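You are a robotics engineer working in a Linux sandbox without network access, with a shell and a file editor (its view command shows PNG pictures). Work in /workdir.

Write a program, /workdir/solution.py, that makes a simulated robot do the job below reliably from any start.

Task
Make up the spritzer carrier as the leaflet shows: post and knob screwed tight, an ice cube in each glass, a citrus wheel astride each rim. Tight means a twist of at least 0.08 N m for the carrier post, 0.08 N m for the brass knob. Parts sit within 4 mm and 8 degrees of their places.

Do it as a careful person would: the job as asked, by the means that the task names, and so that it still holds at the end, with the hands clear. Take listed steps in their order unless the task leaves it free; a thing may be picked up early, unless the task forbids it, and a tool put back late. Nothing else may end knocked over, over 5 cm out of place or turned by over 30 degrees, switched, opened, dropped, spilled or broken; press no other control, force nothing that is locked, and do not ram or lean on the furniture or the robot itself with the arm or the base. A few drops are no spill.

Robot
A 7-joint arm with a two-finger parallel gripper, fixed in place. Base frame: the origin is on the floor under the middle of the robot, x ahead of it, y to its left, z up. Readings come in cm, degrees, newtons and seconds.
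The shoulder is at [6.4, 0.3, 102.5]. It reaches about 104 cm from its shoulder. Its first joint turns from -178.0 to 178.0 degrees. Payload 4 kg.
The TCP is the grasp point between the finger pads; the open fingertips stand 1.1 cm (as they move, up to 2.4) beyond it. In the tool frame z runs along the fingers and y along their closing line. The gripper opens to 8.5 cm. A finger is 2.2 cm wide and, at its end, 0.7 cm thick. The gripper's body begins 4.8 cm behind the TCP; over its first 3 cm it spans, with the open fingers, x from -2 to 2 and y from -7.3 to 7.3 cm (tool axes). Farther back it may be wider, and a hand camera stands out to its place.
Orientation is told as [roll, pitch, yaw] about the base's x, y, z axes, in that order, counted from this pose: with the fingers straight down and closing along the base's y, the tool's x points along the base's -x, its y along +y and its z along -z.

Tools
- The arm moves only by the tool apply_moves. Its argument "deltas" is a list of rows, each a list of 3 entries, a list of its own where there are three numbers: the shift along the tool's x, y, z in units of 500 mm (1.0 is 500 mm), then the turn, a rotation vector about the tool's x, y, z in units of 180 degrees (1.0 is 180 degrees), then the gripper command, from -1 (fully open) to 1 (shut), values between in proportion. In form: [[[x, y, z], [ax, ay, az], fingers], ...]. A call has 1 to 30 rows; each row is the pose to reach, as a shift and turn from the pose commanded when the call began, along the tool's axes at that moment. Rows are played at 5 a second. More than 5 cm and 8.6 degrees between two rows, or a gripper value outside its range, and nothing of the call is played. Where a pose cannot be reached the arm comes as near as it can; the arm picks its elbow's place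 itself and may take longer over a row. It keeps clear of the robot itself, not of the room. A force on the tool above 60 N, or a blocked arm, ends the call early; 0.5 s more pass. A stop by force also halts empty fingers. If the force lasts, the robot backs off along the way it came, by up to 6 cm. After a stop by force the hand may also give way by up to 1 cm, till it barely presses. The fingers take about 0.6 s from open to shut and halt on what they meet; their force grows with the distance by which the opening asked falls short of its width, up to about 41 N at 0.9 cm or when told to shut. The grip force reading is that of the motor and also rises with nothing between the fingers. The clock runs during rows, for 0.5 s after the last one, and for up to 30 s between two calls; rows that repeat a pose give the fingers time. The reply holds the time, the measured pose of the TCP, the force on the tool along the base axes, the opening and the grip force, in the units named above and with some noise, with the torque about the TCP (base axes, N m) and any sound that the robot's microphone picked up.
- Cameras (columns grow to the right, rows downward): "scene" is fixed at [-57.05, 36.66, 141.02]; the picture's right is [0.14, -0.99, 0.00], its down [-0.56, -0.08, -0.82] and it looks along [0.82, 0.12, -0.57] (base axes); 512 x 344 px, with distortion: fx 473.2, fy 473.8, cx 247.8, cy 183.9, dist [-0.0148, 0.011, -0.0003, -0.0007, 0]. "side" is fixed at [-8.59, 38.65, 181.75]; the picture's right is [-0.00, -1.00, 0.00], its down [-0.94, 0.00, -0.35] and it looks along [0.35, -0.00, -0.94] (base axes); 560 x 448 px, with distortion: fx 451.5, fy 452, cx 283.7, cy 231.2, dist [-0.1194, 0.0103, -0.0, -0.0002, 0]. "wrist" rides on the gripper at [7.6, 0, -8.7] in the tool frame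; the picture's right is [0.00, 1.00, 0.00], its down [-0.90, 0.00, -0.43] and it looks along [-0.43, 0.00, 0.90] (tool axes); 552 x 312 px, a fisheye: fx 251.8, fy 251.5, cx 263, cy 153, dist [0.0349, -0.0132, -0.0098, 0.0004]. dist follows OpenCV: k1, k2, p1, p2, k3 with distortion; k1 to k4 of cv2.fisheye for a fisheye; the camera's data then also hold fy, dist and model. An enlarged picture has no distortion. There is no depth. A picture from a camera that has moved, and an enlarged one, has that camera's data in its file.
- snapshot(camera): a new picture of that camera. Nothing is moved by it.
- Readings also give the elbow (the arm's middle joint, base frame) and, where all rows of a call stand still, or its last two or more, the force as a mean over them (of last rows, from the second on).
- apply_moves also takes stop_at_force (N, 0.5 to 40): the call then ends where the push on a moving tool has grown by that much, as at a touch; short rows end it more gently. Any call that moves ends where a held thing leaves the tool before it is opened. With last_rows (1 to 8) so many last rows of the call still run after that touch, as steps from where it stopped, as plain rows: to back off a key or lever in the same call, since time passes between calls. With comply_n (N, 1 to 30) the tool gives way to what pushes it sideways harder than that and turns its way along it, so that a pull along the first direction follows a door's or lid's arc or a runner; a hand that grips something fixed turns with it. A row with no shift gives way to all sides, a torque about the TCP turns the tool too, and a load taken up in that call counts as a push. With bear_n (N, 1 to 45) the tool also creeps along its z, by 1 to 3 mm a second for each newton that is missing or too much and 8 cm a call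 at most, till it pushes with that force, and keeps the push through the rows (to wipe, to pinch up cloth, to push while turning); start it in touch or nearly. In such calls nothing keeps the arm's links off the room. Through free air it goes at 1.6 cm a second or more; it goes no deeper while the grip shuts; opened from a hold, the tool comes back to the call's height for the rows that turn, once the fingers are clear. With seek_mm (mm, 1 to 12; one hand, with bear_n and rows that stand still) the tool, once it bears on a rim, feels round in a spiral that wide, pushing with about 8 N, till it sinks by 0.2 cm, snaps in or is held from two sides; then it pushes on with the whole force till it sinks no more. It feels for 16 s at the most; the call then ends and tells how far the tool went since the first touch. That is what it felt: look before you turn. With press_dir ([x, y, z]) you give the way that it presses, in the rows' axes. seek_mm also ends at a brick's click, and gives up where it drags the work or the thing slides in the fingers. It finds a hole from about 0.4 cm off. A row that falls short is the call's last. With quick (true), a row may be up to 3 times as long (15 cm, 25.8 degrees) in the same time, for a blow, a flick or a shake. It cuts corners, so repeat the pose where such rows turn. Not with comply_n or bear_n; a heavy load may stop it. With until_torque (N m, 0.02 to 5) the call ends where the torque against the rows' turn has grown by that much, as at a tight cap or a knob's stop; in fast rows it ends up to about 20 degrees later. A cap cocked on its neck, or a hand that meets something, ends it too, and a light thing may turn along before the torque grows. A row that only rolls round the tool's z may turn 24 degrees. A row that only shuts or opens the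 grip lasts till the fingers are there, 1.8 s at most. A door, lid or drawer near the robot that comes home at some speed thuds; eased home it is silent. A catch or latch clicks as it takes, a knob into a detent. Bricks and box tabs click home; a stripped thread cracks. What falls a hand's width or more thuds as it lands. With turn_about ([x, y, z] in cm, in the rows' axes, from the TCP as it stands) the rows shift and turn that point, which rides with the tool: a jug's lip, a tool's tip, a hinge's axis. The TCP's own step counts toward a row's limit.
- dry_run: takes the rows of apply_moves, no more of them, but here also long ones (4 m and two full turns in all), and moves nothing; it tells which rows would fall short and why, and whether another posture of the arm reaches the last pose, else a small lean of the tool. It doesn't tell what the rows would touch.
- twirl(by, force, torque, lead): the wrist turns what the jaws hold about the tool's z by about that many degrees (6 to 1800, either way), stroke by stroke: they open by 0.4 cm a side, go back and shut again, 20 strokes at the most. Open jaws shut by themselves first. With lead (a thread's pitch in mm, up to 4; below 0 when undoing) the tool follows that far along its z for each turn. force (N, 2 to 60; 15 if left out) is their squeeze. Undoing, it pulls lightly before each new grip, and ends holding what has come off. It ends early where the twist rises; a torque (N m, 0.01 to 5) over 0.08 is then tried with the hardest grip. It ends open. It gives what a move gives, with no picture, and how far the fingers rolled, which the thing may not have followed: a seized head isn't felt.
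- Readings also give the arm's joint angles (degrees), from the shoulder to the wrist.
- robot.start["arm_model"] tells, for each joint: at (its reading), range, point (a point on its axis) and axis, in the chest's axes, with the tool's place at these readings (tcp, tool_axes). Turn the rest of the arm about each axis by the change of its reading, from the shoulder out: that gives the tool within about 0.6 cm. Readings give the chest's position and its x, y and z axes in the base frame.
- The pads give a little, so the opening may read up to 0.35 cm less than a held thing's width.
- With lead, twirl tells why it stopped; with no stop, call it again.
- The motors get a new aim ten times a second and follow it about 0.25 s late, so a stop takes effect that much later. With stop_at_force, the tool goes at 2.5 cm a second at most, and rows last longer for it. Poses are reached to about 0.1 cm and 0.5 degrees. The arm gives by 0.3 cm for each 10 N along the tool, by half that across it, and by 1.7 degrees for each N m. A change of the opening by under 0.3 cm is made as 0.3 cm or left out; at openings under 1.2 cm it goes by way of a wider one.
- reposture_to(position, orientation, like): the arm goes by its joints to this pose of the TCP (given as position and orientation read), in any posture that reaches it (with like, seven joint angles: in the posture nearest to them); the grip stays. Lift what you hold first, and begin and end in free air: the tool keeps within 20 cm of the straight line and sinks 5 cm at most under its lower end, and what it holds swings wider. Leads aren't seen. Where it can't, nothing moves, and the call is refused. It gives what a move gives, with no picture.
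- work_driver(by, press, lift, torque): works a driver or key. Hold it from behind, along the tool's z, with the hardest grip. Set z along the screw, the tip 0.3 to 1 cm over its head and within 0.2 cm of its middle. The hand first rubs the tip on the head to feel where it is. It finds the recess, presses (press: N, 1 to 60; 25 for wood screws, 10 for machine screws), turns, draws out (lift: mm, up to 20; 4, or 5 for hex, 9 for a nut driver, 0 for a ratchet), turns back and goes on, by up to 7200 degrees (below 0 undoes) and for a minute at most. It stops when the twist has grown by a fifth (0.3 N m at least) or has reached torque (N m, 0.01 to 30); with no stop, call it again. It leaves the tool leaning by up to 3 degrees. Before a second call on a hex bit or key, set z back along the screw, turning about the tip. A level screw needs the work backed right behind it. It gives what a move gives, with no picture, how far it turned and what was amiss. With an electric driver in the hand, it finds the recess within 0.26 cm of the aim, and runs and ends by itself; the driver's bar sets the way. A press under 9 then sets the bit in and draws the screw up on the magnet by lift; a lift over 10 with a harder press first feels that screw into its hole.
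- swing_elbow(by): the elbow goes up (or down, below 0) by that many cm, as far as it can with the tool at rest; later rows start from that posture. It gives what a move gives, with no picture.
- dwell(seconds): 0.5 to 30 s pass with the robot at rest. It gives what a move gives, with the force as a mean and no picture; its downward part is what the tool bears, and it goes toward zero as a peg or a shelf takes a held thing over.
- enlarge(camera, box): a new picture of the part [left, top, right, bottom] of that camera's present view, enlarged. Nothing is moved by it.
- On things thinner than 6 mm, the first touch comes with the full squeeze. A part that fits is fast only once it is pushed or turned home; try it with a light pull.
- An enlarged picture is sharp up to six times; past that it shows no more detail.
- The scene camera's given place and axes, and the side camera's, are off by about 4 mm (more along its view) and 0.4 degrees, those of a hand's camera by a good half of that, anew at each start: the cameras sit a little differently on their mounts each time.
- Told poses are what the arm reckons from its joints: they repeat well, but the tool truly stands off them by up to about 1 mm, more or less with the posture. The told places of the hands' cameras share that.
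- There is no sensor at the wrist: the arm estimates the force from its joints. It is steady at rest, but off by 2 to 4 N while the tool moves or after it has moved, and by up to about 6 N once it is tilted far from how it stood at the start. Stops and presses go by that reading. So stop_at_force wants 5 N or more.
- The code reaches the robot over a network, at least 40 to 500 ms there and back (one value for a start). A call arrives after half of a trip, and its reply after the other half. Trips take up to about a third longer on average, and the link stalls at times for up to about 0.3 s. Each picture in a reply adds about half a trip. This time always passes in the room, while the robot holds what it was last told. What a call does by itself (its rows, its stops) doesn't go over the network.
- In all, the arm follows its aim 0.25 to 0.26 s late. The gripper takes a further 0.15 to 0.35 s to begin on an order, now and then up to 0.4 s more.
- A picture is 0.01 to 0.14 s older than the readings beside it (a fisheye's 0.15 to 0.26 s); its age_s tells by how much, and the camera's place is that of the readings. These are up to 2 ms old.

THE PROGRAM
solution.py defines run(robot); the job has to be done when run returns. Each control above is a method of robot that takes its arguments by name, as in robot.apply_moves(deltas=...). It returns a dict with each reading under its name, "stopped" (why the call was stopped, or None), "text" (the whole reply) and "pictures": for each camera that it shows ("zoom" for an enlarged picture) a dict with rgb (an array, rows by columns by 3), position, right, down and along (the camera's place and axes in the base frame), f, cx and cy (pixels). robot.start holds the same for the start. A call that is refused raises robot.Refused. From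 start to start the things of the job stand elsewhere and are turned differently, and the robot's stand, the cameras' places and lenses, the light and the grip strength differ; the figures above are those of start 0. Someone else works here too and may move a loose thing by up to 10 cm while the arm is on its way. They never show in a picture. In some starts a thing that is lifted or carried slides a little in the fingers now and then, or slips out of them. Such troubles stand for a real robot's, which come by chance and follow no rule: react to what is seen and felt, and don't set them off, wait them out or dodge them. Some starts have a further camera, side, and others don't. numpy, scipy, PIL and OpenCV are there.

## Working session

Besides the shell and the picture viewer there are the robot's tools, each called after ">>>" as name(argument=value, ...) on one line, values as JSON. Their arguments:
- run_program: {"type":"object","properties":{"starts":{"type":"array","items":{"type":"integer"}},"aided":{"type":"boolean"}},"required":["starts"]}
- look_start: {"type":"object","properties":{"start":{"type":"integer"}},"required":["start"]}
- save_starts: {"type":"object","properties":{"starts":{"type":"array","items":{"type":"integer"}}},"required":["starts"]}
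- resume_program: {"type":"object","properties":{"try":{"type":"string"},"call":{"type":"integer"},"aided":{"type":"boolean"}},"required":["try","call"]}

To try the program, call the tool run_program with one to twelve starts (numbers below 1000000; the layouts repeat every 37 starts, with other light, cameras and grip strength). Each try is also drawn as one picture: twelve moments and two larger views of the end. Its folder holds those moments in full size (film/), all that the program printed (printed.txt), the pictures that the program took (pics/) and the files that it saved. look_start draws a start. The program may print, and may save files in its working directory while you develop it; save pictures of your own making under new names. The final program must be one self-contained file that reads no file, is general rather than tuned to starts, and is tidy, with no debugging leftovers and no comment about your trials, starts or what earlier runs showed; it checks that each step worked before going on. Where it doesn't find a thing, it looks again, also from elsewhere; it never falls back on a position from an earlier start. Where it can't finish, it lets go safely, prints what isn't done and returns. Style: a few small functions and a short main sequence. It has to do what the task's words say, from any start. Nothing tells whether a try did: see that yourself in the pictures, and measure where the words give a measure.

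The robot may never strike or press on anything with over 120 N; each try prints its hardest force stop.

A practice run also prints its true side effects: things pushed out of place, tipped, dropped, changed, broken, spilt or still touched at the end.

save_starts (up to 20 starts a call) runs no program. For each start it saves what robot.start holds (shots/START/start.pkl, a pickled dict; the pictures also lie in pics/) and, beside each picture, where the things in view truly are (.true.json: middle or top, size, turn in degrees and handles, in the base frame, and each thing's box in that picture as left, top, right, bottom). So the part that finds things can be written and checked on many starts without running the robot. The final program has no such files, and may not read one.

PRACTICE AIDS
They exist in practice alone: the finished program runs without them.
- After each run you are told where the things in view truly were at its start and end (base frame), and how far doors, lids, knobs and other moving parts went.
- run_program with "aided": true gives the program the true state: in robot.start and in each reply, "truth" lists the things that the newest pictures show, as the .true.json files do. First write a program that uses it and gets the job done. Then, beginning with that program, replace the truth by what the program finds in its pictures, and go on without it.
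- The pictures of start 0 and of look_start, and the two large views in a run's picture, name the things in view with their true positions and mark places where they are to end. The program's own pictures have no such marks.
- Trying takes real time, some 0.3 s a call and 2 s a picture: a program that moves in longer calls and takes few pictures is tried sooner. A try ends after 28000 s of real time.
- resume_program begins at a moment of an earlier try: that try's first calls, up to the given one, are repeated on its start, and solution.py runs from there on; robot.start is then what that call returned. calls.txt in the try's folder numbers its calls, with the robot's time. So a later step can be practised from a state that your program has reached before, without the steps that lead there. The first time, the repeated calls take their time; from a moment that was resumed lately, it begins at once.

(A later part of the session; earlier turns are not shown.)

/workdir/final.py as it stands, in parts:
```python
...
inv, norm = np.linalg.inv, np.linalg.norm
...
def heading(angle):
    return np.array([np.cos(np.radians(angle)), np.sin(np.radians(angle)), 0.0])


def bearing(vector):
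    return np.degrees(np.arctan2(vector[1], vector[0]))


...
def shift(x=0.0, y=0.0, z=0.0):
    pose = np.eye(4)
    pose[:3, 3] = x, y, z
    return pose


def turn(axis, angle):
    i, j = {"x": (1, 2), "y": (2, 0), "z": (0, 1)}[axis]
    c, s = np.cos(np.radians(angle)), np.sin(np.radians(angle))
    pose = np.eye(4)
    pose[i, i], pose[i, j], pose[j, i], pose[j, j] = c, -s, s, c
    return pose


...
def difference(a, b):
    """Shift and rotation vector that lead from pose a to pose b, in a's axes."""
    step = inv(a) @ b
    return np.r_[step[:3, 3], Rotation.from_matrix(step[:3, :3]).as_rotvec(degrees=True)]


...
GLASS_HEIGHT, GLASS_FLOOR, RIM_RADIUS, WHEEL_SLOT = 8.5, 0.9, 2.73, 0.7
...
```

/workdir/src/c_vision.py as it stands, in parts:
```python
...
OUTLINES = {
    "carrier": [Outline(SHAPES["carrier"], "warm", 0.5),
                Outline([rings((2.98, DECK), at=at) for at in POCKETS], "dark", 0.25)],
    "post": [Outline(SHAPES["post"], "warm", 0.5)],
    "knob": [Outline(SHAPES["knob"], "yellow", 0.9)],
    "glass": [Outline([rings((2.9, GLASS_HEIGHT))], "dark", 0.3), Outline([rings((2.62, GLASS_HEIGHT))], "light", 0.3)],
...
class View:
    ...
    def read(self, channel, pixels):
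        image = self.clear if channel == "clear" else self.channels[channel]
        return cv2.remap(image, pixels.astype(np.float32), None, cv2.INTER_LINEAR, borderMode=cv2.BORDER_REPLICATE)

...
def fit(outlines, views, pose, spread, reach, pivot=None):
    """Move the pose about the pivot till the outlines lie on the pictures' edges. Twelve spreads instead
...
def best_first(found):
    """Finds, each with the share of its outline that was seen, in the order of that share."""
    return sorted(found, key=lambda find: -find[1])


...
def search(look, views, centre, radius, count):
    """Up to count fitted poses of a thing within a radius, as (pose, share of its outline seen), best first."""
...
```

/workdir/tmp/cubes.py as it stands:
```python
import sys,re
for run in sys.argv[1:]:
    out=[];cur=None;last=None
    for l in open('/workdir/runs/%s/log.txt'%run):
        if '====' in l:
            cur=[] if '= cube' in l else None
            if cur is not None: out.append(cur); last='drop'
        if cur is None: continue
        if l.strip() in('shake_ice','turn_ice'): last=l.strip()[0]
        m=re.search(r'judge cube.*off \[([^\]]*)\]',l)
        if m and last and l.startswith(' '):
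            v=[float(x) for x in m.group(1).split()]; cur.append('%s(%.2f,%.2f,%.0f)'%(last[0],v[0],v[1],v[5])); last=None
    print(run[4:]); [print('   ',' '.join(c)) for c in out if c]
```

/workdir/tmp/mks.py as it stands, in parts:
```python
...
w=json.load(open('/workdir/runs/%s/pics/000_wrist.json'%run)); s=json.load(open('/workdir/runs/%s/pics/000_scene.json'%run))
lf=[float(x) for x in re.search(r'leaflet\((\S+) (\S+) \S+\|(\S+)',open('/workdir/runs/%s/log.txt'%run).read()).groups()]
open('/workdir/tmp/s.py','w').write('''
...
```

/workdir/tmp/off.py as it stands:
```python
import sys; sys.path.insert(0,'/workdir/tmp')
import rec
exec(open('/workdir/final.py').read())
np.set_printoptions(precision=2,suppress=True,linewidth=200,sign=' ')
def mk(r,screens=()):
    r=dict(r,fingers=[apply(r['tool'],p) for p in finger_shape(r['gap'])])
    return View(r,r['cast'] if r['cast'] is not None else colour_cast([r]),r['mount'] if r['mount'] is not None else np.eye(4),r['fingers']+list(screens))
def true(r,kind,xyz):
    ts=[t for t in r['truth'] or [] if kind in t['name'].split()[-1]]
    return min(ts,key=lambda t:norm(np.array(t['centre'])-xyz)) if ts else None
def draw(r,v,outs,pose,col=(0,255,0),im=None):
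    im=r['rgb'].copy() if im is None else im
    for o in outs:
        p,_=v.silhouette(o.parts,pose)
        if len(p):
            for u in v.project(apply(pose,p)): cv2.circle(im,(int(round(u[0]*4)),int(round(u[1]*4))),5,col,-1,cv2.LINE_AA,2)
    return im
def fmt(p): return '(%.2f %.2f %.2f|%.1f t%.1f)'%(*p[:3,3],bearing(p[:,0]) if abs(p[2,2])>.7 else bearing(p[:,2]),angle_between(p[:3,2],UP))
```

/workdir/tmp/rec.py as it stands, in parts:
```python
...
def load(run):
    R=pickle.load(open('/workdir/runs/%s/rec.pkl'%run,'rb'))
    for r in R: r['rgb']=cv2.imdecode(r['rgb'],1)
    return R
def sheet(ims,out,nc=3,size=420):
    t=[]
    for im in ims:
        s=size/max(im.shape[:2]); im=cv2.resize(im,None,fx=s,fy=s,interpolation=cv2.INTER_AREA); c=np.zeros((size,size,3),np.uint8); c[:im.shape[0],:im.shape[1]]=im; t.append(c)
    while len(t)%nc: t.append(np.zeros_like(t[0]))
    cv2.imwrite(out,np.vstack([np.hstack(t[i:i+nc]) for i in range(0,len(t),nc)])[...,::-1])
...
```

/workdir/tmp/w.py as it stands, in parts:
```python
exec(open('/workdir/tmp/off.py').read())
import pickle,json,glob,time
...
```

```bash
cd /workdir; grep -B22 -A14 "TROUBLE" runs/056_start134/log.txt | sed -E 's/\{[^}]*\}//' | cut -c1-250 | head -60; tail -5 runs/056_start134/log.txt | cut -c1-300
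```

```text
   #109 apply_m 4  t 523.0 r236 [54.0, 46.49, 84.55] F [-4.2, -0.3, -2.2] gap 5.76 22.1 q46,59,7,44,-6,75,-86 
  #110 apply_m 13  t 526.6 r238 [54.03, 46.47, 82.25] F [-2.5, 0.4, -0.8] gap 5.76 21.4 q46,61,7,46,-6,73,-86 
  -> lower -0.10
  #111 apply_m 5  t 528.9 r239 [54.02, 46.47, 82.13] F [-2.9, 0.2, -0.8] gap 7.65 0.0 q46,61,7,46,-6,73,-86 
  #112 apply_m 7  t 531.2 r239 [54.01, 46.47, 91.15] F [-0.8, 0.3, -1.5] gap 7.65 0.1 q46,57,8,37,-6,85,-87 
 #113 apply_m 12  t 534.6 r240 [48.36, 46.52, 96.9] F [-1.2, 1.9, -1.4] gap 8.51 0.1 q54,41,3,60,7,70,-53 
 #114 pic28 [146, 30, 377, 261]
 -> track_carrier q0.96 (46.43 46.46 74.00|135.0 t0.0)
 -> judge glass True True q0.84  off [-0.04  0.01 -0.03  0.    0.   -0.  ] 
fill ==== glass (38.81 46.47 75.20|135.0 t0.0)
 close_on glass (15.90 44.74 74.00|0.0 t0.0) cost 0.5 (6.7, 1.7, 5.8, 7.6, 0, 0.0, True, 0, 0)
  #115 apply_m 10  t 539.1 r243 [15.89, 44.71, 96.48] F [-1.6, -0.1, 1.0] gap 8.51 0.0 q75,24,-2,90,1,64,-78 
  #116 apply_m 4  t 540.9 r243 [15.94, 44.7, 89.85] F [-2.4, 0.9, -0.5] gap 8.51 0.1 q75,29,-2,97,1,54,-79 
  #117 pic29 [190, 55, 333, 199]
  -> sight 0.92 [ 15.86  44.73  78.25] 
  #118 apply_m 2  t 543.4 r245 [15.81, 44.73, 88.39] F [-1.3, 1.7, 1.5] gap 7.65 0.0 q75,30,-2,98,1,51,-79 
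  #119 apply_m 15  t 547.3 r246 [15.85, 44.75, 80.91] F [-1.4, -0.1, 0.0] gap 7.65 0.0 q76,37,-2,102,2,40,-79 
  #120 apply_m 5  t 549.6 r247 [15.84, 44.74, 80.94] F [-1.7, 0.2, 0.3] gap 5.76 21.6 q76,37,-2,102,2,40,-79 
 #121 apply_m 7  t 552.0 r248 [15.86, 44.73, 85.16] F [-1.2, 0.0, -1.4] gap 5.76 22.2 q76,33,-2,100,1,46,-79 
 put 
  line_up 
   #122 apply_m 15  t 553.9 r248 [15.85, 44.76, 94.39] F [0.0, -0.1, -1.3] gap 0.0 17.5 q75,25,-2,92,1,61,-78 ['heard: thud', 'stopped in row 4: the held thing left the tool; the commanded pose is now the measured one']
   TROUBLE in line_up the thing has slipped from the fingers
Looking again: the thing has slipped from the fingers.
recover 
 #123 apply_m 7  t 556.3 r249 [15.82, 44.73, 103.39] F [-2.3, -0.4, -0.3] gap 0.0 17.7 q75,21,-2,82,1,76,-78 
 #124 apply_m 5  t 559.0 r250 [15.82, 44.73, 103.39] F [-2.5, -0.6, -0.4] gap 8.51 0.1 q75,21,-2,82,1,76,-78 
survey 
 #125 apply_m 9  t 561.8 r251 [31.12, 33.63, 110.01] F [-1.9, 3.1, 0.5] gap 8.51 0.1 q47,14,-7,79,1,85,-1 
 #126 repostu   t 563.1 r251 [31.12, 33.64, 110.01] F [-1.8, 2.1, -0.3] gap 8.51 0.0 q50,14,-3,79,0,86,0 
 #127 apply_m 2  t 564.5 r251 [31.12, 33.64, 110.02] F [-1.9, 2.1, -0.4] gap 8.51 0.1 q50,14,-3,79,0,86,0 
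 #128 pic30 [115, 0, 408, 249]
 #129 apply_m 7  t 567.5 r253 [44.6, 16.48, 109.98] F [-3.3, 1.6, 0.3] gap 8.51 0.0 q31,14,12,79,-3,86,3 
 #130 pic31 [115, 0, 408, 249]
 #131 apply_m 7  t 570.5 r254 [62.92, 24.49, 110.03] F [-1.1, 0.5, -1.2] gap 8.51 0.0 q29,28,10,62,-6,69,3 
 #132 pic32 [115, 0, 408, 249]
 #133 apply_m 7  t 573.6 r256 [49.61, 44.08, 109.98] F [0.1, 1.0, -1.2] gap 8.51 0.1 q48,28,4,62,-2,69,1 
 #514 apply_m 7  t 1229.7 r519 [-4.1, 50.99, 119.06] F [-4.2, 0.1, -0.8] gap 8.51 0.1 q93,23,-14,51,6,95,-3 
 #515 apply_m 5  t 1231.6 r520 [-4.1, 50.98, 119.07] F [-4.1, 0.1, -0.7] gap 8.51 0.0 q93,23,-14,51,6,95,-3 
#516 apply_m 1  t 1232.8 r520 [-4.1, 50.98, 119.06] F [-4.2, 0.1, -0.8] gap 8.51 0.1 q93,23,-14,51,6,95,-3 
Not done: glass, cube, lime wheel, glass, cube, lemon wheel, cube, lime wheel, cube, lemon wheel.
real 520.4453120231628
```

View /workdir/runs/056_start134/film.png

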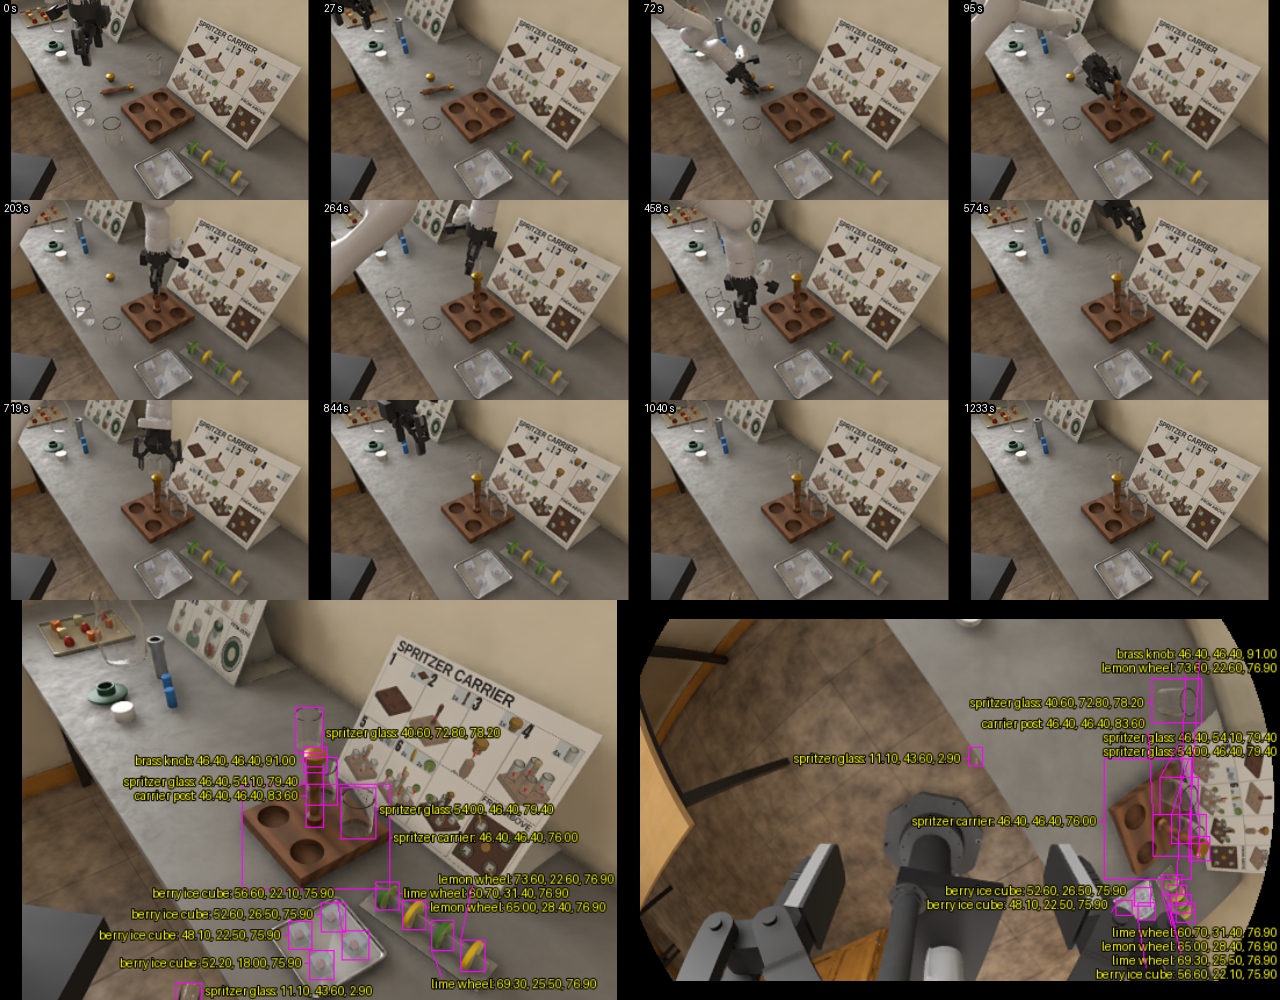

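```bash
cd /workdir && grep -v "^ *#\|search" runs/056_start134/log.txt | awk '/TROUBLE/{f=1} f' | cut -c1-170 | grep -v judge | head -40; echo; for r in runs/0[2-5]*/log.txt; do grep -q CHAOS $r || grep -B1 "left the tool" $r | grep -v "^--" | sed -E 's/\{[^}]*\}//; s/F \[[^]]*\]//; s/q[-0-9,]+//; s/; the commanded.*//; s/ +/ /g' | sed "s#^#${r:5:12} #" ; done | cut -c1-190
```

```text
   TROUBLE in line_up the thing has slipped from the fingers
Looking again: the thing has slipped from the fingers.
recover 
survey 
 -> track_carrier q0.99 (46.38 46.48 74.00|135.0 t0.0)
 -> track_carrier q0.96 (46.39 46.45 74.00|135.0 t0.0)
 find_strays glass
Looking again: it found no way there; nothing moved.
recover 
survey 
 -> track_carrier q0.24,0.17,0.24,0.99 (46.39 46.47 74.00|135.1 t0.0)
 -> track_carrier q0.95 (46.40 46.45 74.00|135.0 t0.0)
 find_strays glass
Looking again: it found no way there; nothing moved.
recover 
survey 
 -> track_carrier q0.19,0.25,0.20,0.99 (46.39 46.48 74.00|135.0 t0.0)
 -> track_carrier q0.95 (46.39 46.46 74.00|135.0 t0.0)
 find_strays glass
Looking again: it found no way there; nothing moved.
recover 
survey 
 -> track_carrier q0.30,0.07,0.19,0.99 (46.40 46.47 74.00|135.0 t0.0)
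 -> track_carrier q0.96 (46.39 46.44 74.00|135.0 t0.0)
 find_strays glass
Looking again: it found no way there; nothing moved.
recover 
survey 
 -> track_carrier q0.31,0.14,0.32,0.99 (46.38 46.48 74.00|135.0 t0.0)
 -> track_carrier q0.96 (46.38 46.46 74.00|135.0 t0.0)
 find_strays glass
Looking again: it found no way there; nothing moved.
recover 
Not done: glass, cube, lime wheel, glass, cube, lemon wheel, cube, lime wheel, cube, lemon wheel.
real 520.4453120231628

025_start4/l  #254 apply_m 15 t 788.2 r318 [55.58, 11.79, 78.25] gap 4.2 0.2 
025_start4/l  #255 apply_m 5 t 790.2 r319 [55.6, 11.79, 78.28] gap 2.85 0.7 ['stopped in row 5: the held thing left the tool
028_start3/l  #86 apply_m 15 t 165.1 r54 [51.34, 12.48, 78.66] gap 4.24 0.1 
028_start3/l  #87 apply_m 5 t 167.0 r55 [51.28, 12.46, 78.74] gap 3.0 1.7 ['stopped in row 5: the held thing left the tool
032_start9/l  #169 apply_m 5 t 357.4 r126 [31.81, 66.17, 80.94] gap 5.76 38.2 
032_start9/l  #170 apply_m 7 t 359.4 r127 [31.86, 66.22, 85.19] gap 2.81 3.2 ['stopped in row 7: the held thing left the tool
044_start54/  #45 apply_m 5 t 107.4 r60 [45.98, 36.67, 76.94] gap 1.77 30.6 
044_start54/  #46 apply_m 7 t 108.9 r61 [45.95, 36.63, 80.38] gap 0.0 24.9 ['stopped in row 6: the held thing left the tool
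044_start61/  #222 apply_m 16 t 762.8 r345 [46.38, 19.54, 78.73] gap 4.22 0.0 
044_start61/  #223 apply_m 5 t 764.8 r346 [46.33, 19.58, 78.75] gap 2.66 0.0 ['stopped in row 5: the held thing left the tool
045_start61/ #8 apply_m 5 t 651.6 r186 [46.3, 19.62, 78.74] gap 4.25 0.1 
045_start61/ #9 apply_m 5 t 653.8 r187 [46.3, 19.62, 78.76] gap 2.66 0.0 ['stopped in row 5: the held thing left the tool
045_start61/ GRIP 2.68 2.66 0.0 stopped in row 5: the held thing left the tool
045_start61/ #23 apply_m 5 t 681.9 r194 [51.64, 16.92, 78.78] gap 4.25 0.0 
045_start61/ #24 apply_m 5 t 684.1 r195 [51.63, 16.92, 78.78] gap 3.07 0.1 ['stopped in row 5: the held thing left the tool
045_start61/ GRIP 2.68 3.07 0.1 stopped in row 5: the held thing left the tool
045_start61/ #25 apply_m 5 t 686.0 r195 [51.64, 16.92, 78.79] gap 4.14 0.1 
045_start61/ #26 apply_m 5 t 688.3 r196 [51.62, 16.95, 78.81] gap 3.44 0.0 ['stopped in row 5: the held thing left the tool
045_start61/ GRIP 2.55 3.44 0.0 stopped in row 5: the held thing left the tool
048_start61/ #8 apply_m 5 t 651.7 r6 [46.27, 19.61, 78.79] gap 4.25 0.1 
048_start61/ #9 apply_m 5 t 654.0 r7 [46.27, 19.61, 78.71] gap 2.74 0.0 ['stopped in row 5: the held thing left the tool
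048_start61/ #46 apply_m 5 t 727.7 r29 [51.65, 16.87, 78.77] gap 3.03 0.0 
048_start61/ #47 apply_m 5 t 729.7 r29 [51.65, 16.87, 78.79] gap 2.66 0.0 ['stopped in row 5: the held thing left the tool
048_start61/ #89 apply_m 5 t 810.7 r52 [49.07, 25.01, 78.74] gap 3.03 0.1 
048_start61/ #90 apply_m 5 t 813.1 r53 [49.07, 25.01, 78.76] gap 3.48 2.6 ['stopped in row 5: the held thing left the tool
050_start84/  line_up 
050_start84/  #92 apply_m 19 t 440.0 r185 [22.7, 48.14, 94.33] gap 0.0 24.3 ['stopped in row 4: the held thing left the tool
050_start90/  line_up 
050_start90/  #431 apply_m 12 t 1178.1 r629 [56.65, 33.43, 92.93] gap 0.0 23.8 ['heard: thud', 'stopped in row 8: the held thing left the tool
056_start130  line_up 
056_start130  #469 apply_m 15 t 1350.3 r585 [60.74, 32.22, 92.06] gap 0.0 25.2 ['heard: thud', 'stopped in row 10: the held thing left the tool
056_start134  line_up 
056_start134  #122 apply_m 15 t 553.9 r248 [15.85, 44.76, 94.39] gap 0.0 17.5 ['heard: thud', 'stopped in row 4: the held thing left the tool
```

```bash
cd /workdir && grep -B9 -A3 "TROUBLE" runs/056_start130/log.txt | sed -E 's/\{[^}]*\}//' | cut -c1-230 | head -16; echo; grep -B12 -A1 "TROUBLE" runs/056_start112/log.txt | sed -E 's/\{[^}]*\}//' | cut -c1-200; python3 tmp/cubes.py 056_start112 056_start130 056_start132
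```

```text
fill ==== glass (41.13 34.03 75.20|23.3 t0.0)
 close_on glass (15.04 60.10 74.00|0.0 t0.0) cost 0.5 (6.7, 1.7, 5.8, 7.6, 0, 0.0, True, 0, 0)
  #129 apply_m 24  t 566.4 r257 [15.03, 60.08, 96.57] F [-0.5, 0.3, 0.2] gap 8.53 0.0 q83,44,4,54,-3,81,-79 
  #130 apply_m 4  t 568.3 r258 [15.06, 60.1, 89.88] F [-0.3, -0.1, 1.5] gap 8.53 0.0 q82,47,3,61,-3,71,-79 
  #131 pic33 [191, 54, 335, 198]
  -> sight 0.97 [ 15.02  60.09  78.25] 
  #132 apply_m 2  t 571.1 r260 [15.04, 60.08, 88.48] F [-0.2, 0.2, -0.5] gap 7.59 0.1 q83,48,4,62,-2,69,-79 
  #133 apply_m 16  t 574.7 r261 [15.03, 60.14, 83.29] F [-1.3, -0.1, 1.3] gap 7.59 0.0 q83,51,3,65,-3,63,-79 ['stopped in row 13: the force on the tool changed by as much as was asked; the commanded pose now lies on the r']
  #134 apply_m 5  t 576.3 r262 [15.05, 60.17, 83.29] F [-1.3, 0.9, 1.3] gap 7.59 0.6 q83,51,3,65,-3,63,-79 ['stopped in row 3: the force on the tool changed by as much as was asked; the commanded pose now lies on the ro']
  TROUBLE in close_on something is in the way of the glass
Looking again: something is in the way of the glass.
recover 
 #135 apply_m 7  t 578.7 r262 [15.07, 60.05, 92.25] F [-0.5, 0.1, 0.4] gap 7.59 0.1 q82,46,3,59,-3,74,-79 
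--
  #464 pic126 [202, 62, 325, 185]
  -> sight 0.96 [ 68.52  23.66  76.95] 

   #224 pic51 [218, 144, 304, 229]
   -> measure_held q0.69,0.69,0.69,0.35 [ 35.33  56.38  88.52] vs plan [-0.06 -0.02 -0.03 -0.18  0.02  0.02] 
   #225 apply_m 4  t 724.2 r337 [35.42, 56.22, 88.41] F [-2.2, -0.8, 2.1] gap 2.65 5.4 q70,52,20,55,-16,74,-107 
  #226 apply_m 15  t 727.8 r339 [35.37, 56.24, 85.52] F [-0.4, 0.8, 1.5] gap 2.65 5.6 q70,54,19,57,-16,70,-107 
  -> lower 5.19
  #227 apply_m 5  t 729.5 r339 [35.37, 56.23, 85.53] F [-0.4, 0.8, 1.8] gap 3.0 0.1 q70,54,19,57,-16,70,-107 
  #228 apply_m 7  t 731.5 r340 [35.37, 56.25, 94.54] F [-2.8, -0.9, 0.3] gap 3.04 0.1 q69,50,20,48,-15,83,-108 
 #229 apply_m 30  t 738.2 r341 [40.27, 55.69, 96.83] F [-2.4, -0.8, 1.2] gap 8.53 0.1 q51,61,-15,21,3,102,84 
 #230 apply_m 5  t 740.0 r342 [40.86, 55.39, 96.92] F [-2.2, -0.6, 0.6] gap 8.53 0.1 q50,62,-18,18,5,104,112 
 #231 pic52 [147, 29, 377, 260]
 -> track_carrier q0.94 (42.85 55.09 74.00|35.9 t0.0)
 -> judge cube False False q0.50,0.43,0.43  off [ 0.04  0.28  0.    0.    0.   -0.15] 
 TROUBLE in fill the cube is not in its place
Looking again: the cube is not in its place.
start112
    d(0.12,-0.24,-4)
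    d(0.08,-0.15,0)
    d(0.04,0.28,-0)
    s(0.08,0.52,-0) s(0.02,0.18,0)
    d(0.12,-0.04,-1)
start130
    d(0.68,-0.08,3) s(0.37,0.00,4) s(-0.67,-0.08,4) s(-0.43,0.05,3) s(-0.33,-0.01,4)
    d(0.06,-0.02,0)
    d(-0.03,0.09,0)
    d(0.22,-0.39,3) s(-0.31,0.50,3) s(-0.17,0.41,3) s(0.24,-0.74,5) s(0.23,-0.61,4) s(-0.19,0.57,0) s(-0.11,0.23,-0)
start132
    d(0.27,-0.03,-0)
    d(0.05,-0.07,-2)
    d(-0.06,0.06,-3)
    d(0.74,0.12,6) s(0.28,0.09,5)
```

```bash
cd /workdir && grep -l "tilt\|jerk" tmp/x*.py tmp/e*.py; ls -la tmp/x*.py | awk '{print $5,$8,$9}'; cat tmp/x6.py | head -60; grep -A3 "something is in the way" runs/056_start130/log.txt | head -3 | cut -c1-100; grep "> survey" runs/056_start130/log.txt | sed -n 2p | grep -o "glass([^)]*)"
```

```text
tmp/x1.py
tmp/x2.py
tmp/x3.py
tmp/x4.py
tmp/x5.py
tmp/x6.py
tmp/x9.py
tmp/exp.py
4105 21:02 tmp/x.py
1341 17:35 tmp/x1.py
1547 18:09 tmp/x2.py
2084 19:00 tmp/x3.py
4007 19:20 tmp/x4.py
2384 19:32 tmp/x5.py
455 19:40 tmp/x6.py
299 19:44 tmp/x7.py
1239 21:02 tmp/x8.py
1373 20:36 tmp/x9.py
def _run(robot):
    job=resumed(robot); arm=job.arm; arm.gap=0; base=arm.aim
    def st(): arm.picture(); print('MAP',[(t['centre'],t['tilt'],t['yaw']) for t in LAST['truth'] if 'post' in t['name'] or 'carrier' in t['name']],arm.at[:3,3])
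    st(); arm.feel(raised(base,-1.75),0.2); st()
    for _ in range(2):
        arm.play([arm.aim]*3,bear_n=8,seek_mm=6,press_dir=(-arm.aim[2,:3]).tolist()); print('MAP',arm.reply['text'].replace('\n',' | ')); st()
  TROUBLE in close_on something is in the way of the glass
Looking again: something is in the way of the glass.
recover 
glass(15.97 52.67 74.00|0.0 t0.0)
```

```bash
cd /workdir && cat tmp/x9.py; echo -----; cat tmp/x4.py | head -70; grep -h "SHAKE\|MAP" runs/04[0-9]*/log.txt runs/04[0-9]*/printed.txt 2>/dev/null | cut -c1-150 | head -50
```

```text
def _run(robot):
    job=resumed(robot); sc=job.scene; arm=job.arm
    for p in sc.places:
        if p.kind=='cube': p.filled=True
    place=min((p for p in sc.places if p.kind=='cube'),key=lambda p:norm(sc.target(p)[:2,3]-[31.1,38.9]))
    job.handle_glass(place,[lambda t:[raised(t,4)]])
    arm.follow([raised(arm.aim,h) for h in (1,3,5,8,11,14,17,20)]); base=arm.aim
    def off():
        T=robot.enlarge(camera='wrist',box=[200,60,330,200])['truth']
        g=min((t for t in T if 'glass' in t['name']),key=lambda t:-t['centre'][2]); c=min((t for t in T if 'cube' in t['name']),key=lambda t:-t['centre'][2])
        return np.array(c['centre'][:2])-g['centre'][:2]
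    o=off()
    for tilt,jerk,n,hold in [(13,0,0,2),(14,0,0,2),(15,0,0,2),(16,0,0,2)]+[(t,j,n,2) for t,j,n in ((13,.7,1),(13,.7,2),(10,1.2,1),(8,1.6,1),(6,2.0,1)) for _ in range(6)]:
        d=bearing(-o)+np.random.uniform(-20,20)
        hinge=shift(*base[:3,3])@turn('z',d)
        steps=[(s,0) for s in (0,.4,.75,.95,1,1)]+[(1,jerk),(1,0),(1,0)]*n+[(s,0) for s in (.8,.4,0)]
        t0=arm.reply['time']
        arm.follow([hinge@shift(j)@turn('y',s*tilt)@inv(hinge)@base for s,j in steps])
        o2=off(); print('SH',tilt,jerk,n,'dir %.0f'%d,'from %.2f'%norm(o),'moved %.2f %.2f'%tuple(((o2-o)@heading(d)[:2],(o2-o)@heading(d+90)[:2])),'to %.2f'%norm(o2),'dt %.1f'%(arm.reply['time']-t0)); o=o2
-----
def run(robot):
    import time,pickle
    a=Arm(robot); out=open('exp.txt','w',buffering=1)
    def things(k): return [x for x in robot.enlarge(camera='wrist',box=[150,20,400,270])['truth'] if x['name'].endswith(k)]
    T=robot.start['truth']
    g=min([x for x in T if x['name']=='spritzer glass'],key=lambda x:norm(np.array(x['centre'][:2])-GL)); gc=np.array(g['centre'])
    cubes=[x for x in T if 'cube' in x['name']]
    az=bearing(gc-a.shoulder); side=az+SIDE
    def tl(c,lean,back=0): return shift(*c)@hand(side,lean)@shift(z=1.0-finger_tip(5.8)-back)
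    a.reposture(shift(*gc[:2],105)@hand(side))
    for z0,z1 in ((78.25,76.95),(76.9,78.3)):
        c=np.r_[gc[:2],z0]; a.gap=8.5
        a.move(tl(c,45,12)); a.move(tl(c,45),1.5); a.grip(0); a.move(raised(tl(c,45),4),1); a.follow([raised(tl(c,l),4) for l in (30,15,0,-15,-30,-45)])
        c=np.r_[gc[:2],z1]; a.feel(tl(c,-45)); a.grip(8.5); a.move(tl(c,-45,12)); a.move(tl(c,0,14))
        g=min(things('glass'),key=lambda x:norm(np.array(x['centre'])-c)); gc=np.array(g['centre']); print(g,file=out)
    home=np.r_[gc[:2],82.5+1.4]; side=az
    def tool(c,overlap): return shift(*c['centre'][:2],c['centre'][2]+1.4-overlap+finger_tip(2.8))@hand(bearing(c['centre']-a.shoulder)+wrap(c['yaw']-bearing(c['centre']-a.shoulder),90))
    c=None; res={k:[] for k in CONDS}; t0=time.time()
    def usable(x): return x['centre'][2]>74 and abs(wrap(x['tilt'],90))<3 and 35<norm(np.array(x['centre'])[:2]-a.shoulder[:2])<72
    for n in range(N):
        for k in CONDS:
            h,rel,overlap,sig=k; h+=np.random.uniform(-.05,.05); a.gap=4.2; tx,ty=np.random.normal(0,sig,2)
            try:
                if c is None or c['centre'][2]<80:
                    a.move(raised(a.aim,12))
                    if c is None or not usable(c) or min(norm(np.array(c['centre'])[:2]-x['centre'][:2]) for x in things('glass'))<7.5:
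                        if not cubes: break
                        c=cubes.pop()
                    a.move(raised(tool(c,overlap),20)); a.move(raised(tool(c,overlap),2))
                a.follow([raised(tool(c,overlap),1.2),tool(c,overlap)],1.5); a.grip(ICE_GRIP); f=a.reply['grasp_force']
                hand_in_cube=inv(shift(*c['centre'])@hand(bearing(a.aim[:,0])))@a.at; t_pick=difference(hand(bearing(a.at[:,0])),a.at)[3:5]
                off=np.r_[np.random.normal(0,.06,2),h]; yaw=side+np.random.uniform(-40,40)
                goal=shift(*(home+off))@hand(yaw)@turn('x',tx)@turn('y',ty)@shift(*hand_in_cube[:3,3])
                if c['centre'][2]<80: a.move(raised(a.aim,3),.75); a.move(raised(a.aim,13))
                else: a.move(raised(a.aim,2),.75)
                a.follow([goal,goal],3); held=(a.at@inv(hand_in_cube)); t_rel=difference(hand(bearing(a.at[:,0])),a.at)[3:5]
                a.grip(rel)
            except Trouble as e:
                print('trouble',e,file=out); a.grip(4.2); held=None
                if c and c['centre'][2]<80: c=None; continue
            c=min(things('cube'),key=lambda x:norm(np.array(x['centre'])-home),default=None)
            if held is not None and c:
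                d=(np.array(c['centre'])-held[:3,3])*[1,1,0]@hand(yaw)[:3,:3]
                res[k].append((d[0],d[1],wrap(c['yaw']-yaw,90),c['centre'][2],f,*t_pick,*t_rel)); print(k,' '.join('%.2f'%v for v in res[k][-1]),file=out)
            if c and c['centre'][2]>80 and abs(wrap(c['tilt'],90))>4: c=None
            if n%5==0 and k==CONDS[0]:
                g=min(things('glass'),key=lambda x:norm(np.array(x['centre'])-gc)); home[:2]=g['centre'][:2]
        if time.time()-t0>TMAX or (c is None and not cubes): break
    pickle.dump(res,open('res.pkl','wb'))
    for k in CONDS:
        r=np.array(res[k]); m=np.median(r[:,:3],axis=0); e=np.c_[norm(r[:,:2]-m[:2],axis=1),abs(r[:,2]-m[2])]
        print(k,len(r),'med',np.round(m,2),' '.join('%.0f/%.0f'%(10*x,y) for x,y in e if x>0.2 or y>5))
GL=np.array([23.5,45.1]); SIDE=90; N=40; TMAX=1200
CONDS=[(5.25,3.0,0.9,0),(5.7,4.2,0.9,0),(4.85,3.0,0.5,0)]
MAP [([42.3, 36.8, 76.0], 0, -57.0), ([42.1, 36.9, 85.6], 1, 144.0)] [ 40.87  37.4   86.74]
MAP [([42.3, 36.8, 76.0], 0, -57.0), ([42.0, 36.9, 84.8], 1, 144.0)] [ 40.85  37.42  85.94]
MAP time: 124.0 | position: [41.31, 37.17, 84.98] | orientation: [-0.2, -42.0, -26.1] | wrist_force: [0.0, -1.2, 1.8] | mean force: [-0.07, -1.33, 6.6
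MAP [([42.4, 36.7, 76.0], 0, -57.0), ([42.4, 36.7, 83.9], 0, 142.0)] [ 41.31  37.17  84.98]
MAP time: 140.1 | position: [40.11, 37.63, 84.78] | orientation: [-0.2, -42.7, -28.7] | wrist_force: [-0.1, -4.8, 7.9] | mean force: [1.02, -1.43, 7.9
MAP [([41.3, 37.0, 76.0], 0, -56.0), ([41.3, 37.1, 83.9], 0, 139.0)] [ 40.11  37.63  84.78]
```

```bash
cd /workdir && grep -l "^SH" runs/*/log.txt; grep -h "^SH" runs/*/log.txt | paste - - | cut -c1-170; cat runs/046_start54/calls.txt | head -3; ls runs/046_start54 runs/049_start67
```

```text
runs/046_start54/log.txt
SH 13 0 0 dir -125 from 0.32 moved 0.28 -0.05 to 0.14 dt 2.7	SH 14 0 0 dir -37 from 0.14 moved 0.08 0.06 to 0.10 dt 2.7
SH 15 0 0 dir -87 from 0.10 moved 0.40 0.08 to 0.32 dt 2.7	SH 16 0 0 dir 103 from 0.32 moved 0.82 0.01 to 0.51 dt 2.7
SH 13 0.7 1 dir -92 from 0.51 moved 0.10 0.00 to 0.41 dt 3.3	SH 13 0.7 1 dir -74 from 0.41 moved 0.19 -0.06 to 0.22 dt 3.3
SH 13 0.7 1 dir -77 from 0.22 moved 0.12 0.07 to 0.10 dt 3.3	SH 13 0.7 1 dir -99 from 0.10 moved 0.21 -0.07 to 0.14 dt 3.3
SH 13 0.7 1 dir 53 from 0.14 moved 0.08 0.06 to 0.10 dt 3.3	SH 13 0.7 1 dir -3 from 0.10 moved 0.20 0.01 to 0.10 dt 3.4
SH 13 0.7 2 dir -170 from 0.10 moved 0.31 0.05 to 0.22 dt 3.9	SH 13 0.7 2 dir 38 from 0.22 moved 0.28 0.03 to 0.10 dt 3.9
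SH 13 0.7 2 dir -90 from 0.10 moved 0.20 0.10 to 0.14 dt 3.9	SH 13 0.7 2 dir 154 from 0.14 moved 0.22 -0.00 to 0.10 dt 4.0
SH 13 0.7 2 dir 3 from 0.10 moved 0.40 -0.02 to 0.30 dt 3.9	SH 13 0.7 2 dir -192 from 0.30 moved 0.29 0.06 to 0.00 dt 3.9
SH 10 1.2 1 dir -185 from 0.00 moved 0.50 0.04 to 0.50 dt 3.3	SH 10 1.2 1 dir 19 from 0.50 moved 0.00 0.00 to 0.50 dt 3.3
SH 10 1.2 1 dir -1 from 0.50 moved -0.00 0.10 to 0.51 dt 3.3	SH 10 1.2 1 dir -2 from 0.51 moved 0.10 0.00 to 0.41 dt 3.4
SH 10 1.2 1 dir -24 from 0.41 moved 0.00 0.00 to 0.41 dt 3.3	SH 10 1.2 1 dir -27 from 0.41 moved 0.13 -0.04 to 0.30 dt 3.3
SH 8 1.6 1 dir 16 from 0.30 moved 0.00 0.00 to 0.30 dt 3.3	SH 8 1.6 1 dir 3 from 0.30 moved 0.10 -0.01 to 0.20 dt 3.3
SH 8 1.6 1 dir -17 from 0.20 moved 0.00 0.00 to 0.20 dt 3.3	SH 8 1.6 1 dir 6 from 0.20 moved 0.10 -0.01 to 0.10 dt 3.4
SH 8 1.6 1 dir -8 from 0.10 moved 0.20 0.03 to 0.10 dt 3.3	SH 8 1.6 1 dir -193 from 0.10 moved 0.10 0.02 to 0.00 dt 3.3
SH 6 2.0 1 dir -182 from 0.00 moved 0.10 0.00 to 0.10 dt 3.3	SH 6 2.0 1 dir -18 from 0.10 moved 0.19 0.06 to 0.10 dt 3.4
SH 6 2.0 1 dir -189 from 0.10 moved 0.72 -0.08 to 0.63 dt 3.3	SH 6 2.0 1 dir -18 from 0.63 moved 0.10 0.03 to 0.54 dt 3.3
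SH 6 2.0 1 dir -32 from 0.54 moved 0.05 -0.09 to 0.51 dt 3.3	SH 6 2.0 1 dir -18 from 0.51 moved 0.00 0.00 to 0.51 dt 3.3
1 7.8 s reposture_to
2 8.8 s apply_moves
3 8.8 s enlarge
runs/046_start54:
calls.txt
film
film.png
log.txt
pics
printed.txt
rec.pkl
solution.py

runs/049_start67:
calls.txt
film
film.png
log.txt
pics
printed.txt
rec.pkl
solution.py
```

```bash
cd /workdir && cat tmp/rec.py; python3 - <<'E'
import pickle
R=pickle.load(open('/workdir/runs/056_start130/rec.pkl','rb'))
print([i for i,r in enumerate(R) if 'shake_ice' in r['where'] and 'look_at_held' in r['where']])
E
```

```text
import pickle,sys,cv2,numpy as np
sys.path.insert(0,'/workdir')
def load(run):
    R=pickle.load(open('/workdir/runs/%s/rec.pkl'%run,'rb'))
    for r in R: r['rgb']=cv2.imdecode(r['rgb'],1)
    return R
def sheet(ims,out,nc=3,size=420):
    t=[]
    for im in ims:
        s=size/max(im.shape[:2]); im=cv2.resize(im,None,fx=s,fy=s,interpolation=cv2.INTER_AREA); c=np.zeros((size,size,3),np.uint8); c[:im.shape[0],:im.shape[1]]=im; t.append(c)
    while len(t)%nc: t.append(np.zeros_like(t[0]))
    cv2.imwrite(out,np.vstack([np.hstack(t[i:i+nc]) for i in range(0,len(t),nc)])[...,::-1])
if __name__=='__main__':
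    R=load(sys.argv[1])
    if len(sys.argv)==2:
        print(' '.join('%d:%s'%(i,r['where'][-3]+('/'+r['held'][0] if r['held'] else '')) for i,r in enumerate(R) if 'tour' not in r['where']))
    else:
        ii=[int(a) for a in sys.argv[2].split(',')]
        sheet([R[i]['rgb'] for i in ii],'/workdir/tmp/a.png',int(sys.argv[3]) if len(sys.argv)>3 else 3,int(sys.argv[4]) if len(sys.argv)>4 else 420)
[62, 67, 72, 77, 94, 99, 104, 109, 114, 119]
```

```bash
cd /workdir && python3 tmp/rec.py 056_start130 62,67,72,94,104,119 3 420
```

```text
(no output)
```

View /workdir/tmp/a.png

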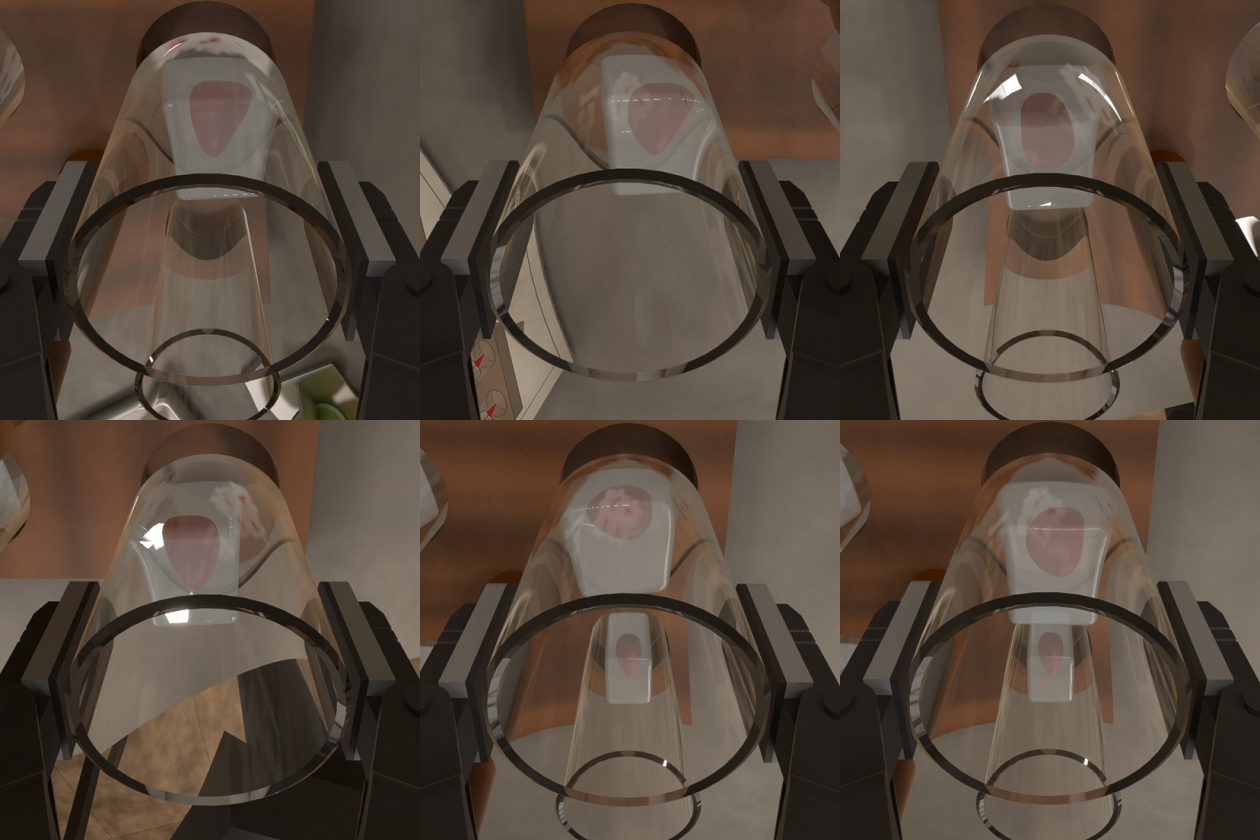

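```bash
cd /workdir && cat > tmp/o5.py <<'E'
exec(open('/workdir/tmp/off.py').read())
import re,glob
ims=[];errs=[]
for run in ['056_start130','056_start112','056_start132','050_start88','050_start89','050_start90','050_start92','050_start84']:
    R=rec.load(run); L=open('/workdir/runs/%s/log.txt'%run).read()
    for i,r in enumerate(R):
        if not('shake_ice' in r['where'] and 'look_at_held' in r['where']): continue
        rest=L[L.index(' pic%d '%i):]
        off=[float(x) for x in re.search(r'judge cube.*off \[([^\]]*)\]',rest).group(1).split()]
        v=mk(r); g=r['tool']@r['held'][1]
        g,q=fit(OUTLINES['glass'],[v],g,(0.1,0.03,0.5,0.2,1.5,0.2),0.6,shift(*r['tool'][:3,3])@turn('z',bearing(r['tool'][:,1])-90))
        c=r['carrier']; floor=g@turn('z',bearing((inv(g)@c)[:,0]))@shift(z=GLASS_FLOOR)
        starts=[floor@shift(*(rad*heading(a)))@turn('z',off[5]) for rad,a in [(0,0)]+[(0.5,a) for a in range(0,360,90)]]
        pose,q=best_first(fit(OUTLINES['cube'],[v],s,(0.5,0.5,0,0,0,3),0.5) for s in starts)[0]
        e=(pose[:3,3]-floor[:3,3])-c[:3,:3]@np.r_[off[:2],0]; e=r['tool'][:3,:3].T@e
        print(run[9:],i,'q%.2f'%q,difference(floor,pose)[[0,1,5]],np.array(off)[[0,1,5]],'err',e[:2]); errs.append(e[:2])
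        ims.append(draw(r,v,OUTLINES['cube'],pose))
print(np.mean(errs,0),np.std(errs,0))
rec.sheet(ims[:12],'/workdir/tmp/a.png',4,320)
E
python3 tmp/o5.py
```

```text
130 62 q0.57 [ 0.23  0.92  6.22] [ 0.37  0.    3.74] err [ 0.92 -0.14]
130 67 q0.48 [ 0.01 -0.99  1.53] [-0.67 -0.08  3.78] err [ 0.91 -0.68]
130 72 q0.66 [ 0.73 -0.04 -0.23] [-0.43  0.05  3.49] err [ 1.16  0.09]
130 77 q0.71 [ 0.76 -0.04  0.72] [-0.33 -0.01  3.69] err [ 1.09  0.03]
130 94 q0.70 [ 0.79  0.49  1.04] [-0.31  0.5   3.42] err [ 1.1   0.01]
130 99 q0.60 [-0.18 -0.77  4.56] [-0.17  0.41  3.27] err [ 1.18  0.01]
130 104 q0.51 [ 0.08 -0.95  1.51] [ 0.24 -0.74  4.54] err [ 0.21  0.16]
130 109 q0.53 [ 0.16 -0.63  3.26] [ 0.23 -0.61  3.72] err [-0.07  0.02]
130 114 q0.53 [-0.26  0.55 -0.84] [-0.19  0.57  0.02] err [-0.07  0.02]
130 119 q0.68 [-0.06 -0.88  2.08] [-0.11  0.23 -0.43] err [ 1.11 -0.05]
112 66 q0.61 [ 0.02  0.47 -0.49] [ 0.08  0.52 -0.42] err [-0.06  0.05]
112 71 q0.67 [-0.05  0.12 -1.26] [ 0.02  0.18  0.28] err [-0.07  0.06]
132 71 q0.71 [ 0.18 -0.93  0.67] [ 0.28  0.09  5.19] err [ 1.02  0.1 ]
88 43 q0.71 [ 0.86 -0.15  0.24] [-0.02 -0.02  4.66] err [ 0.88  0.14]
89 45 q0.62 [-0.09 -0.66  3.56] [-0.02 -0.72  3.69] err [-0.06  0.08]
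89 50 q0.59 [ 0.98 -0.33  5.81] [ 0.09 -0.44  3.95] err [ 0.89 -0.12]
89 55 q0.63 [ 0.92 -0.03  5.01] [-0.08 -0.09  3.62] err [ 1.   -0.07]
89 72 q0.62 [  0.83  -0.09 -15.09] [ -0.38   0.18 -15.98] err [ 1.21  0.28]
89 77 q0.61 [ -0.37   0.18 -15.44] [ -0.38   0.12 -16.06] err [ 0.01 -0.06]
89 82 q0.57 [ -1.02   0.01 -13.05] [ -0.09  -0.08 -16.25] err [ 0.93  0.09]
90 43 q0.53 [ 1.04  0.09 -7.47] [-0.01  0.24 -5.68] err [ 1.05  0.15]
90 54 q0.39 [  0.42   0.39 -50.53] [  0.51   0.63 -43.58] err [-0.09  0.24]
90 59 q0.36 [  0.26   0.72  42.31] [  0.25   0.43  44.69] err [ 0.29  0.01]
90 64 q0.38 [  0.2    0.63  43.69] [  0.26   0.4   44.92] err [ 0.23 -0.06]
90 69 q0.34 [-0.16  0.23 38.77] [-0.02  0.01 44.54] err [ 0.22 -0.14]
90 80 q0.40 [ 0.37 -0.73  6.58] [ 0.27 -0.6   9.76] err [ 0.11  0.12]
90 85 q0.53 [ 1.05 -0.37  9.14] [ 0.12 -0.39  9.92] err [ 0.93 -0.02]
90 90 q0.65 [-0.    0.8   4.58] [-0.02 -0.32 10.06] err [ 1.12  0.01]
90 95 q0.57 [ 0.06  0.91  6.5 ] [  0.05   0.01  10.29] err [ 0.9   0.01]
92 51 q0.58 [ 0.85  0.06  1.45] [-0.23  0.09  5.28] err [ 1.08  0.03]
92 60 q0.67 [ 1.01  0.02 -1.94] [ 0.14 -0.02 -6.68] err [ 0.87 -0.04]
84 68 q0.53 [ 0.2  -0.07 -1.75] [ 0.19 -0.11 -0.19] err [-0.04 -0.01]
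84 77 q0.71 [ 0.4  -0.78  2.56] [ 0.38  0.35  7.42] err [ 1.13 -0.02]
84 82 q0.53 [ 0.48  0.23  1.93] [ 0.42  0.29  6.94] err [ 0.06  0.06]
84 87 q0.67 [-0.84  0.26  0.81] [ 0.08  0.23  6.86] err [ 0.92  0.03]
[ 0.63  0.01] [ 0.49  0.15]
```

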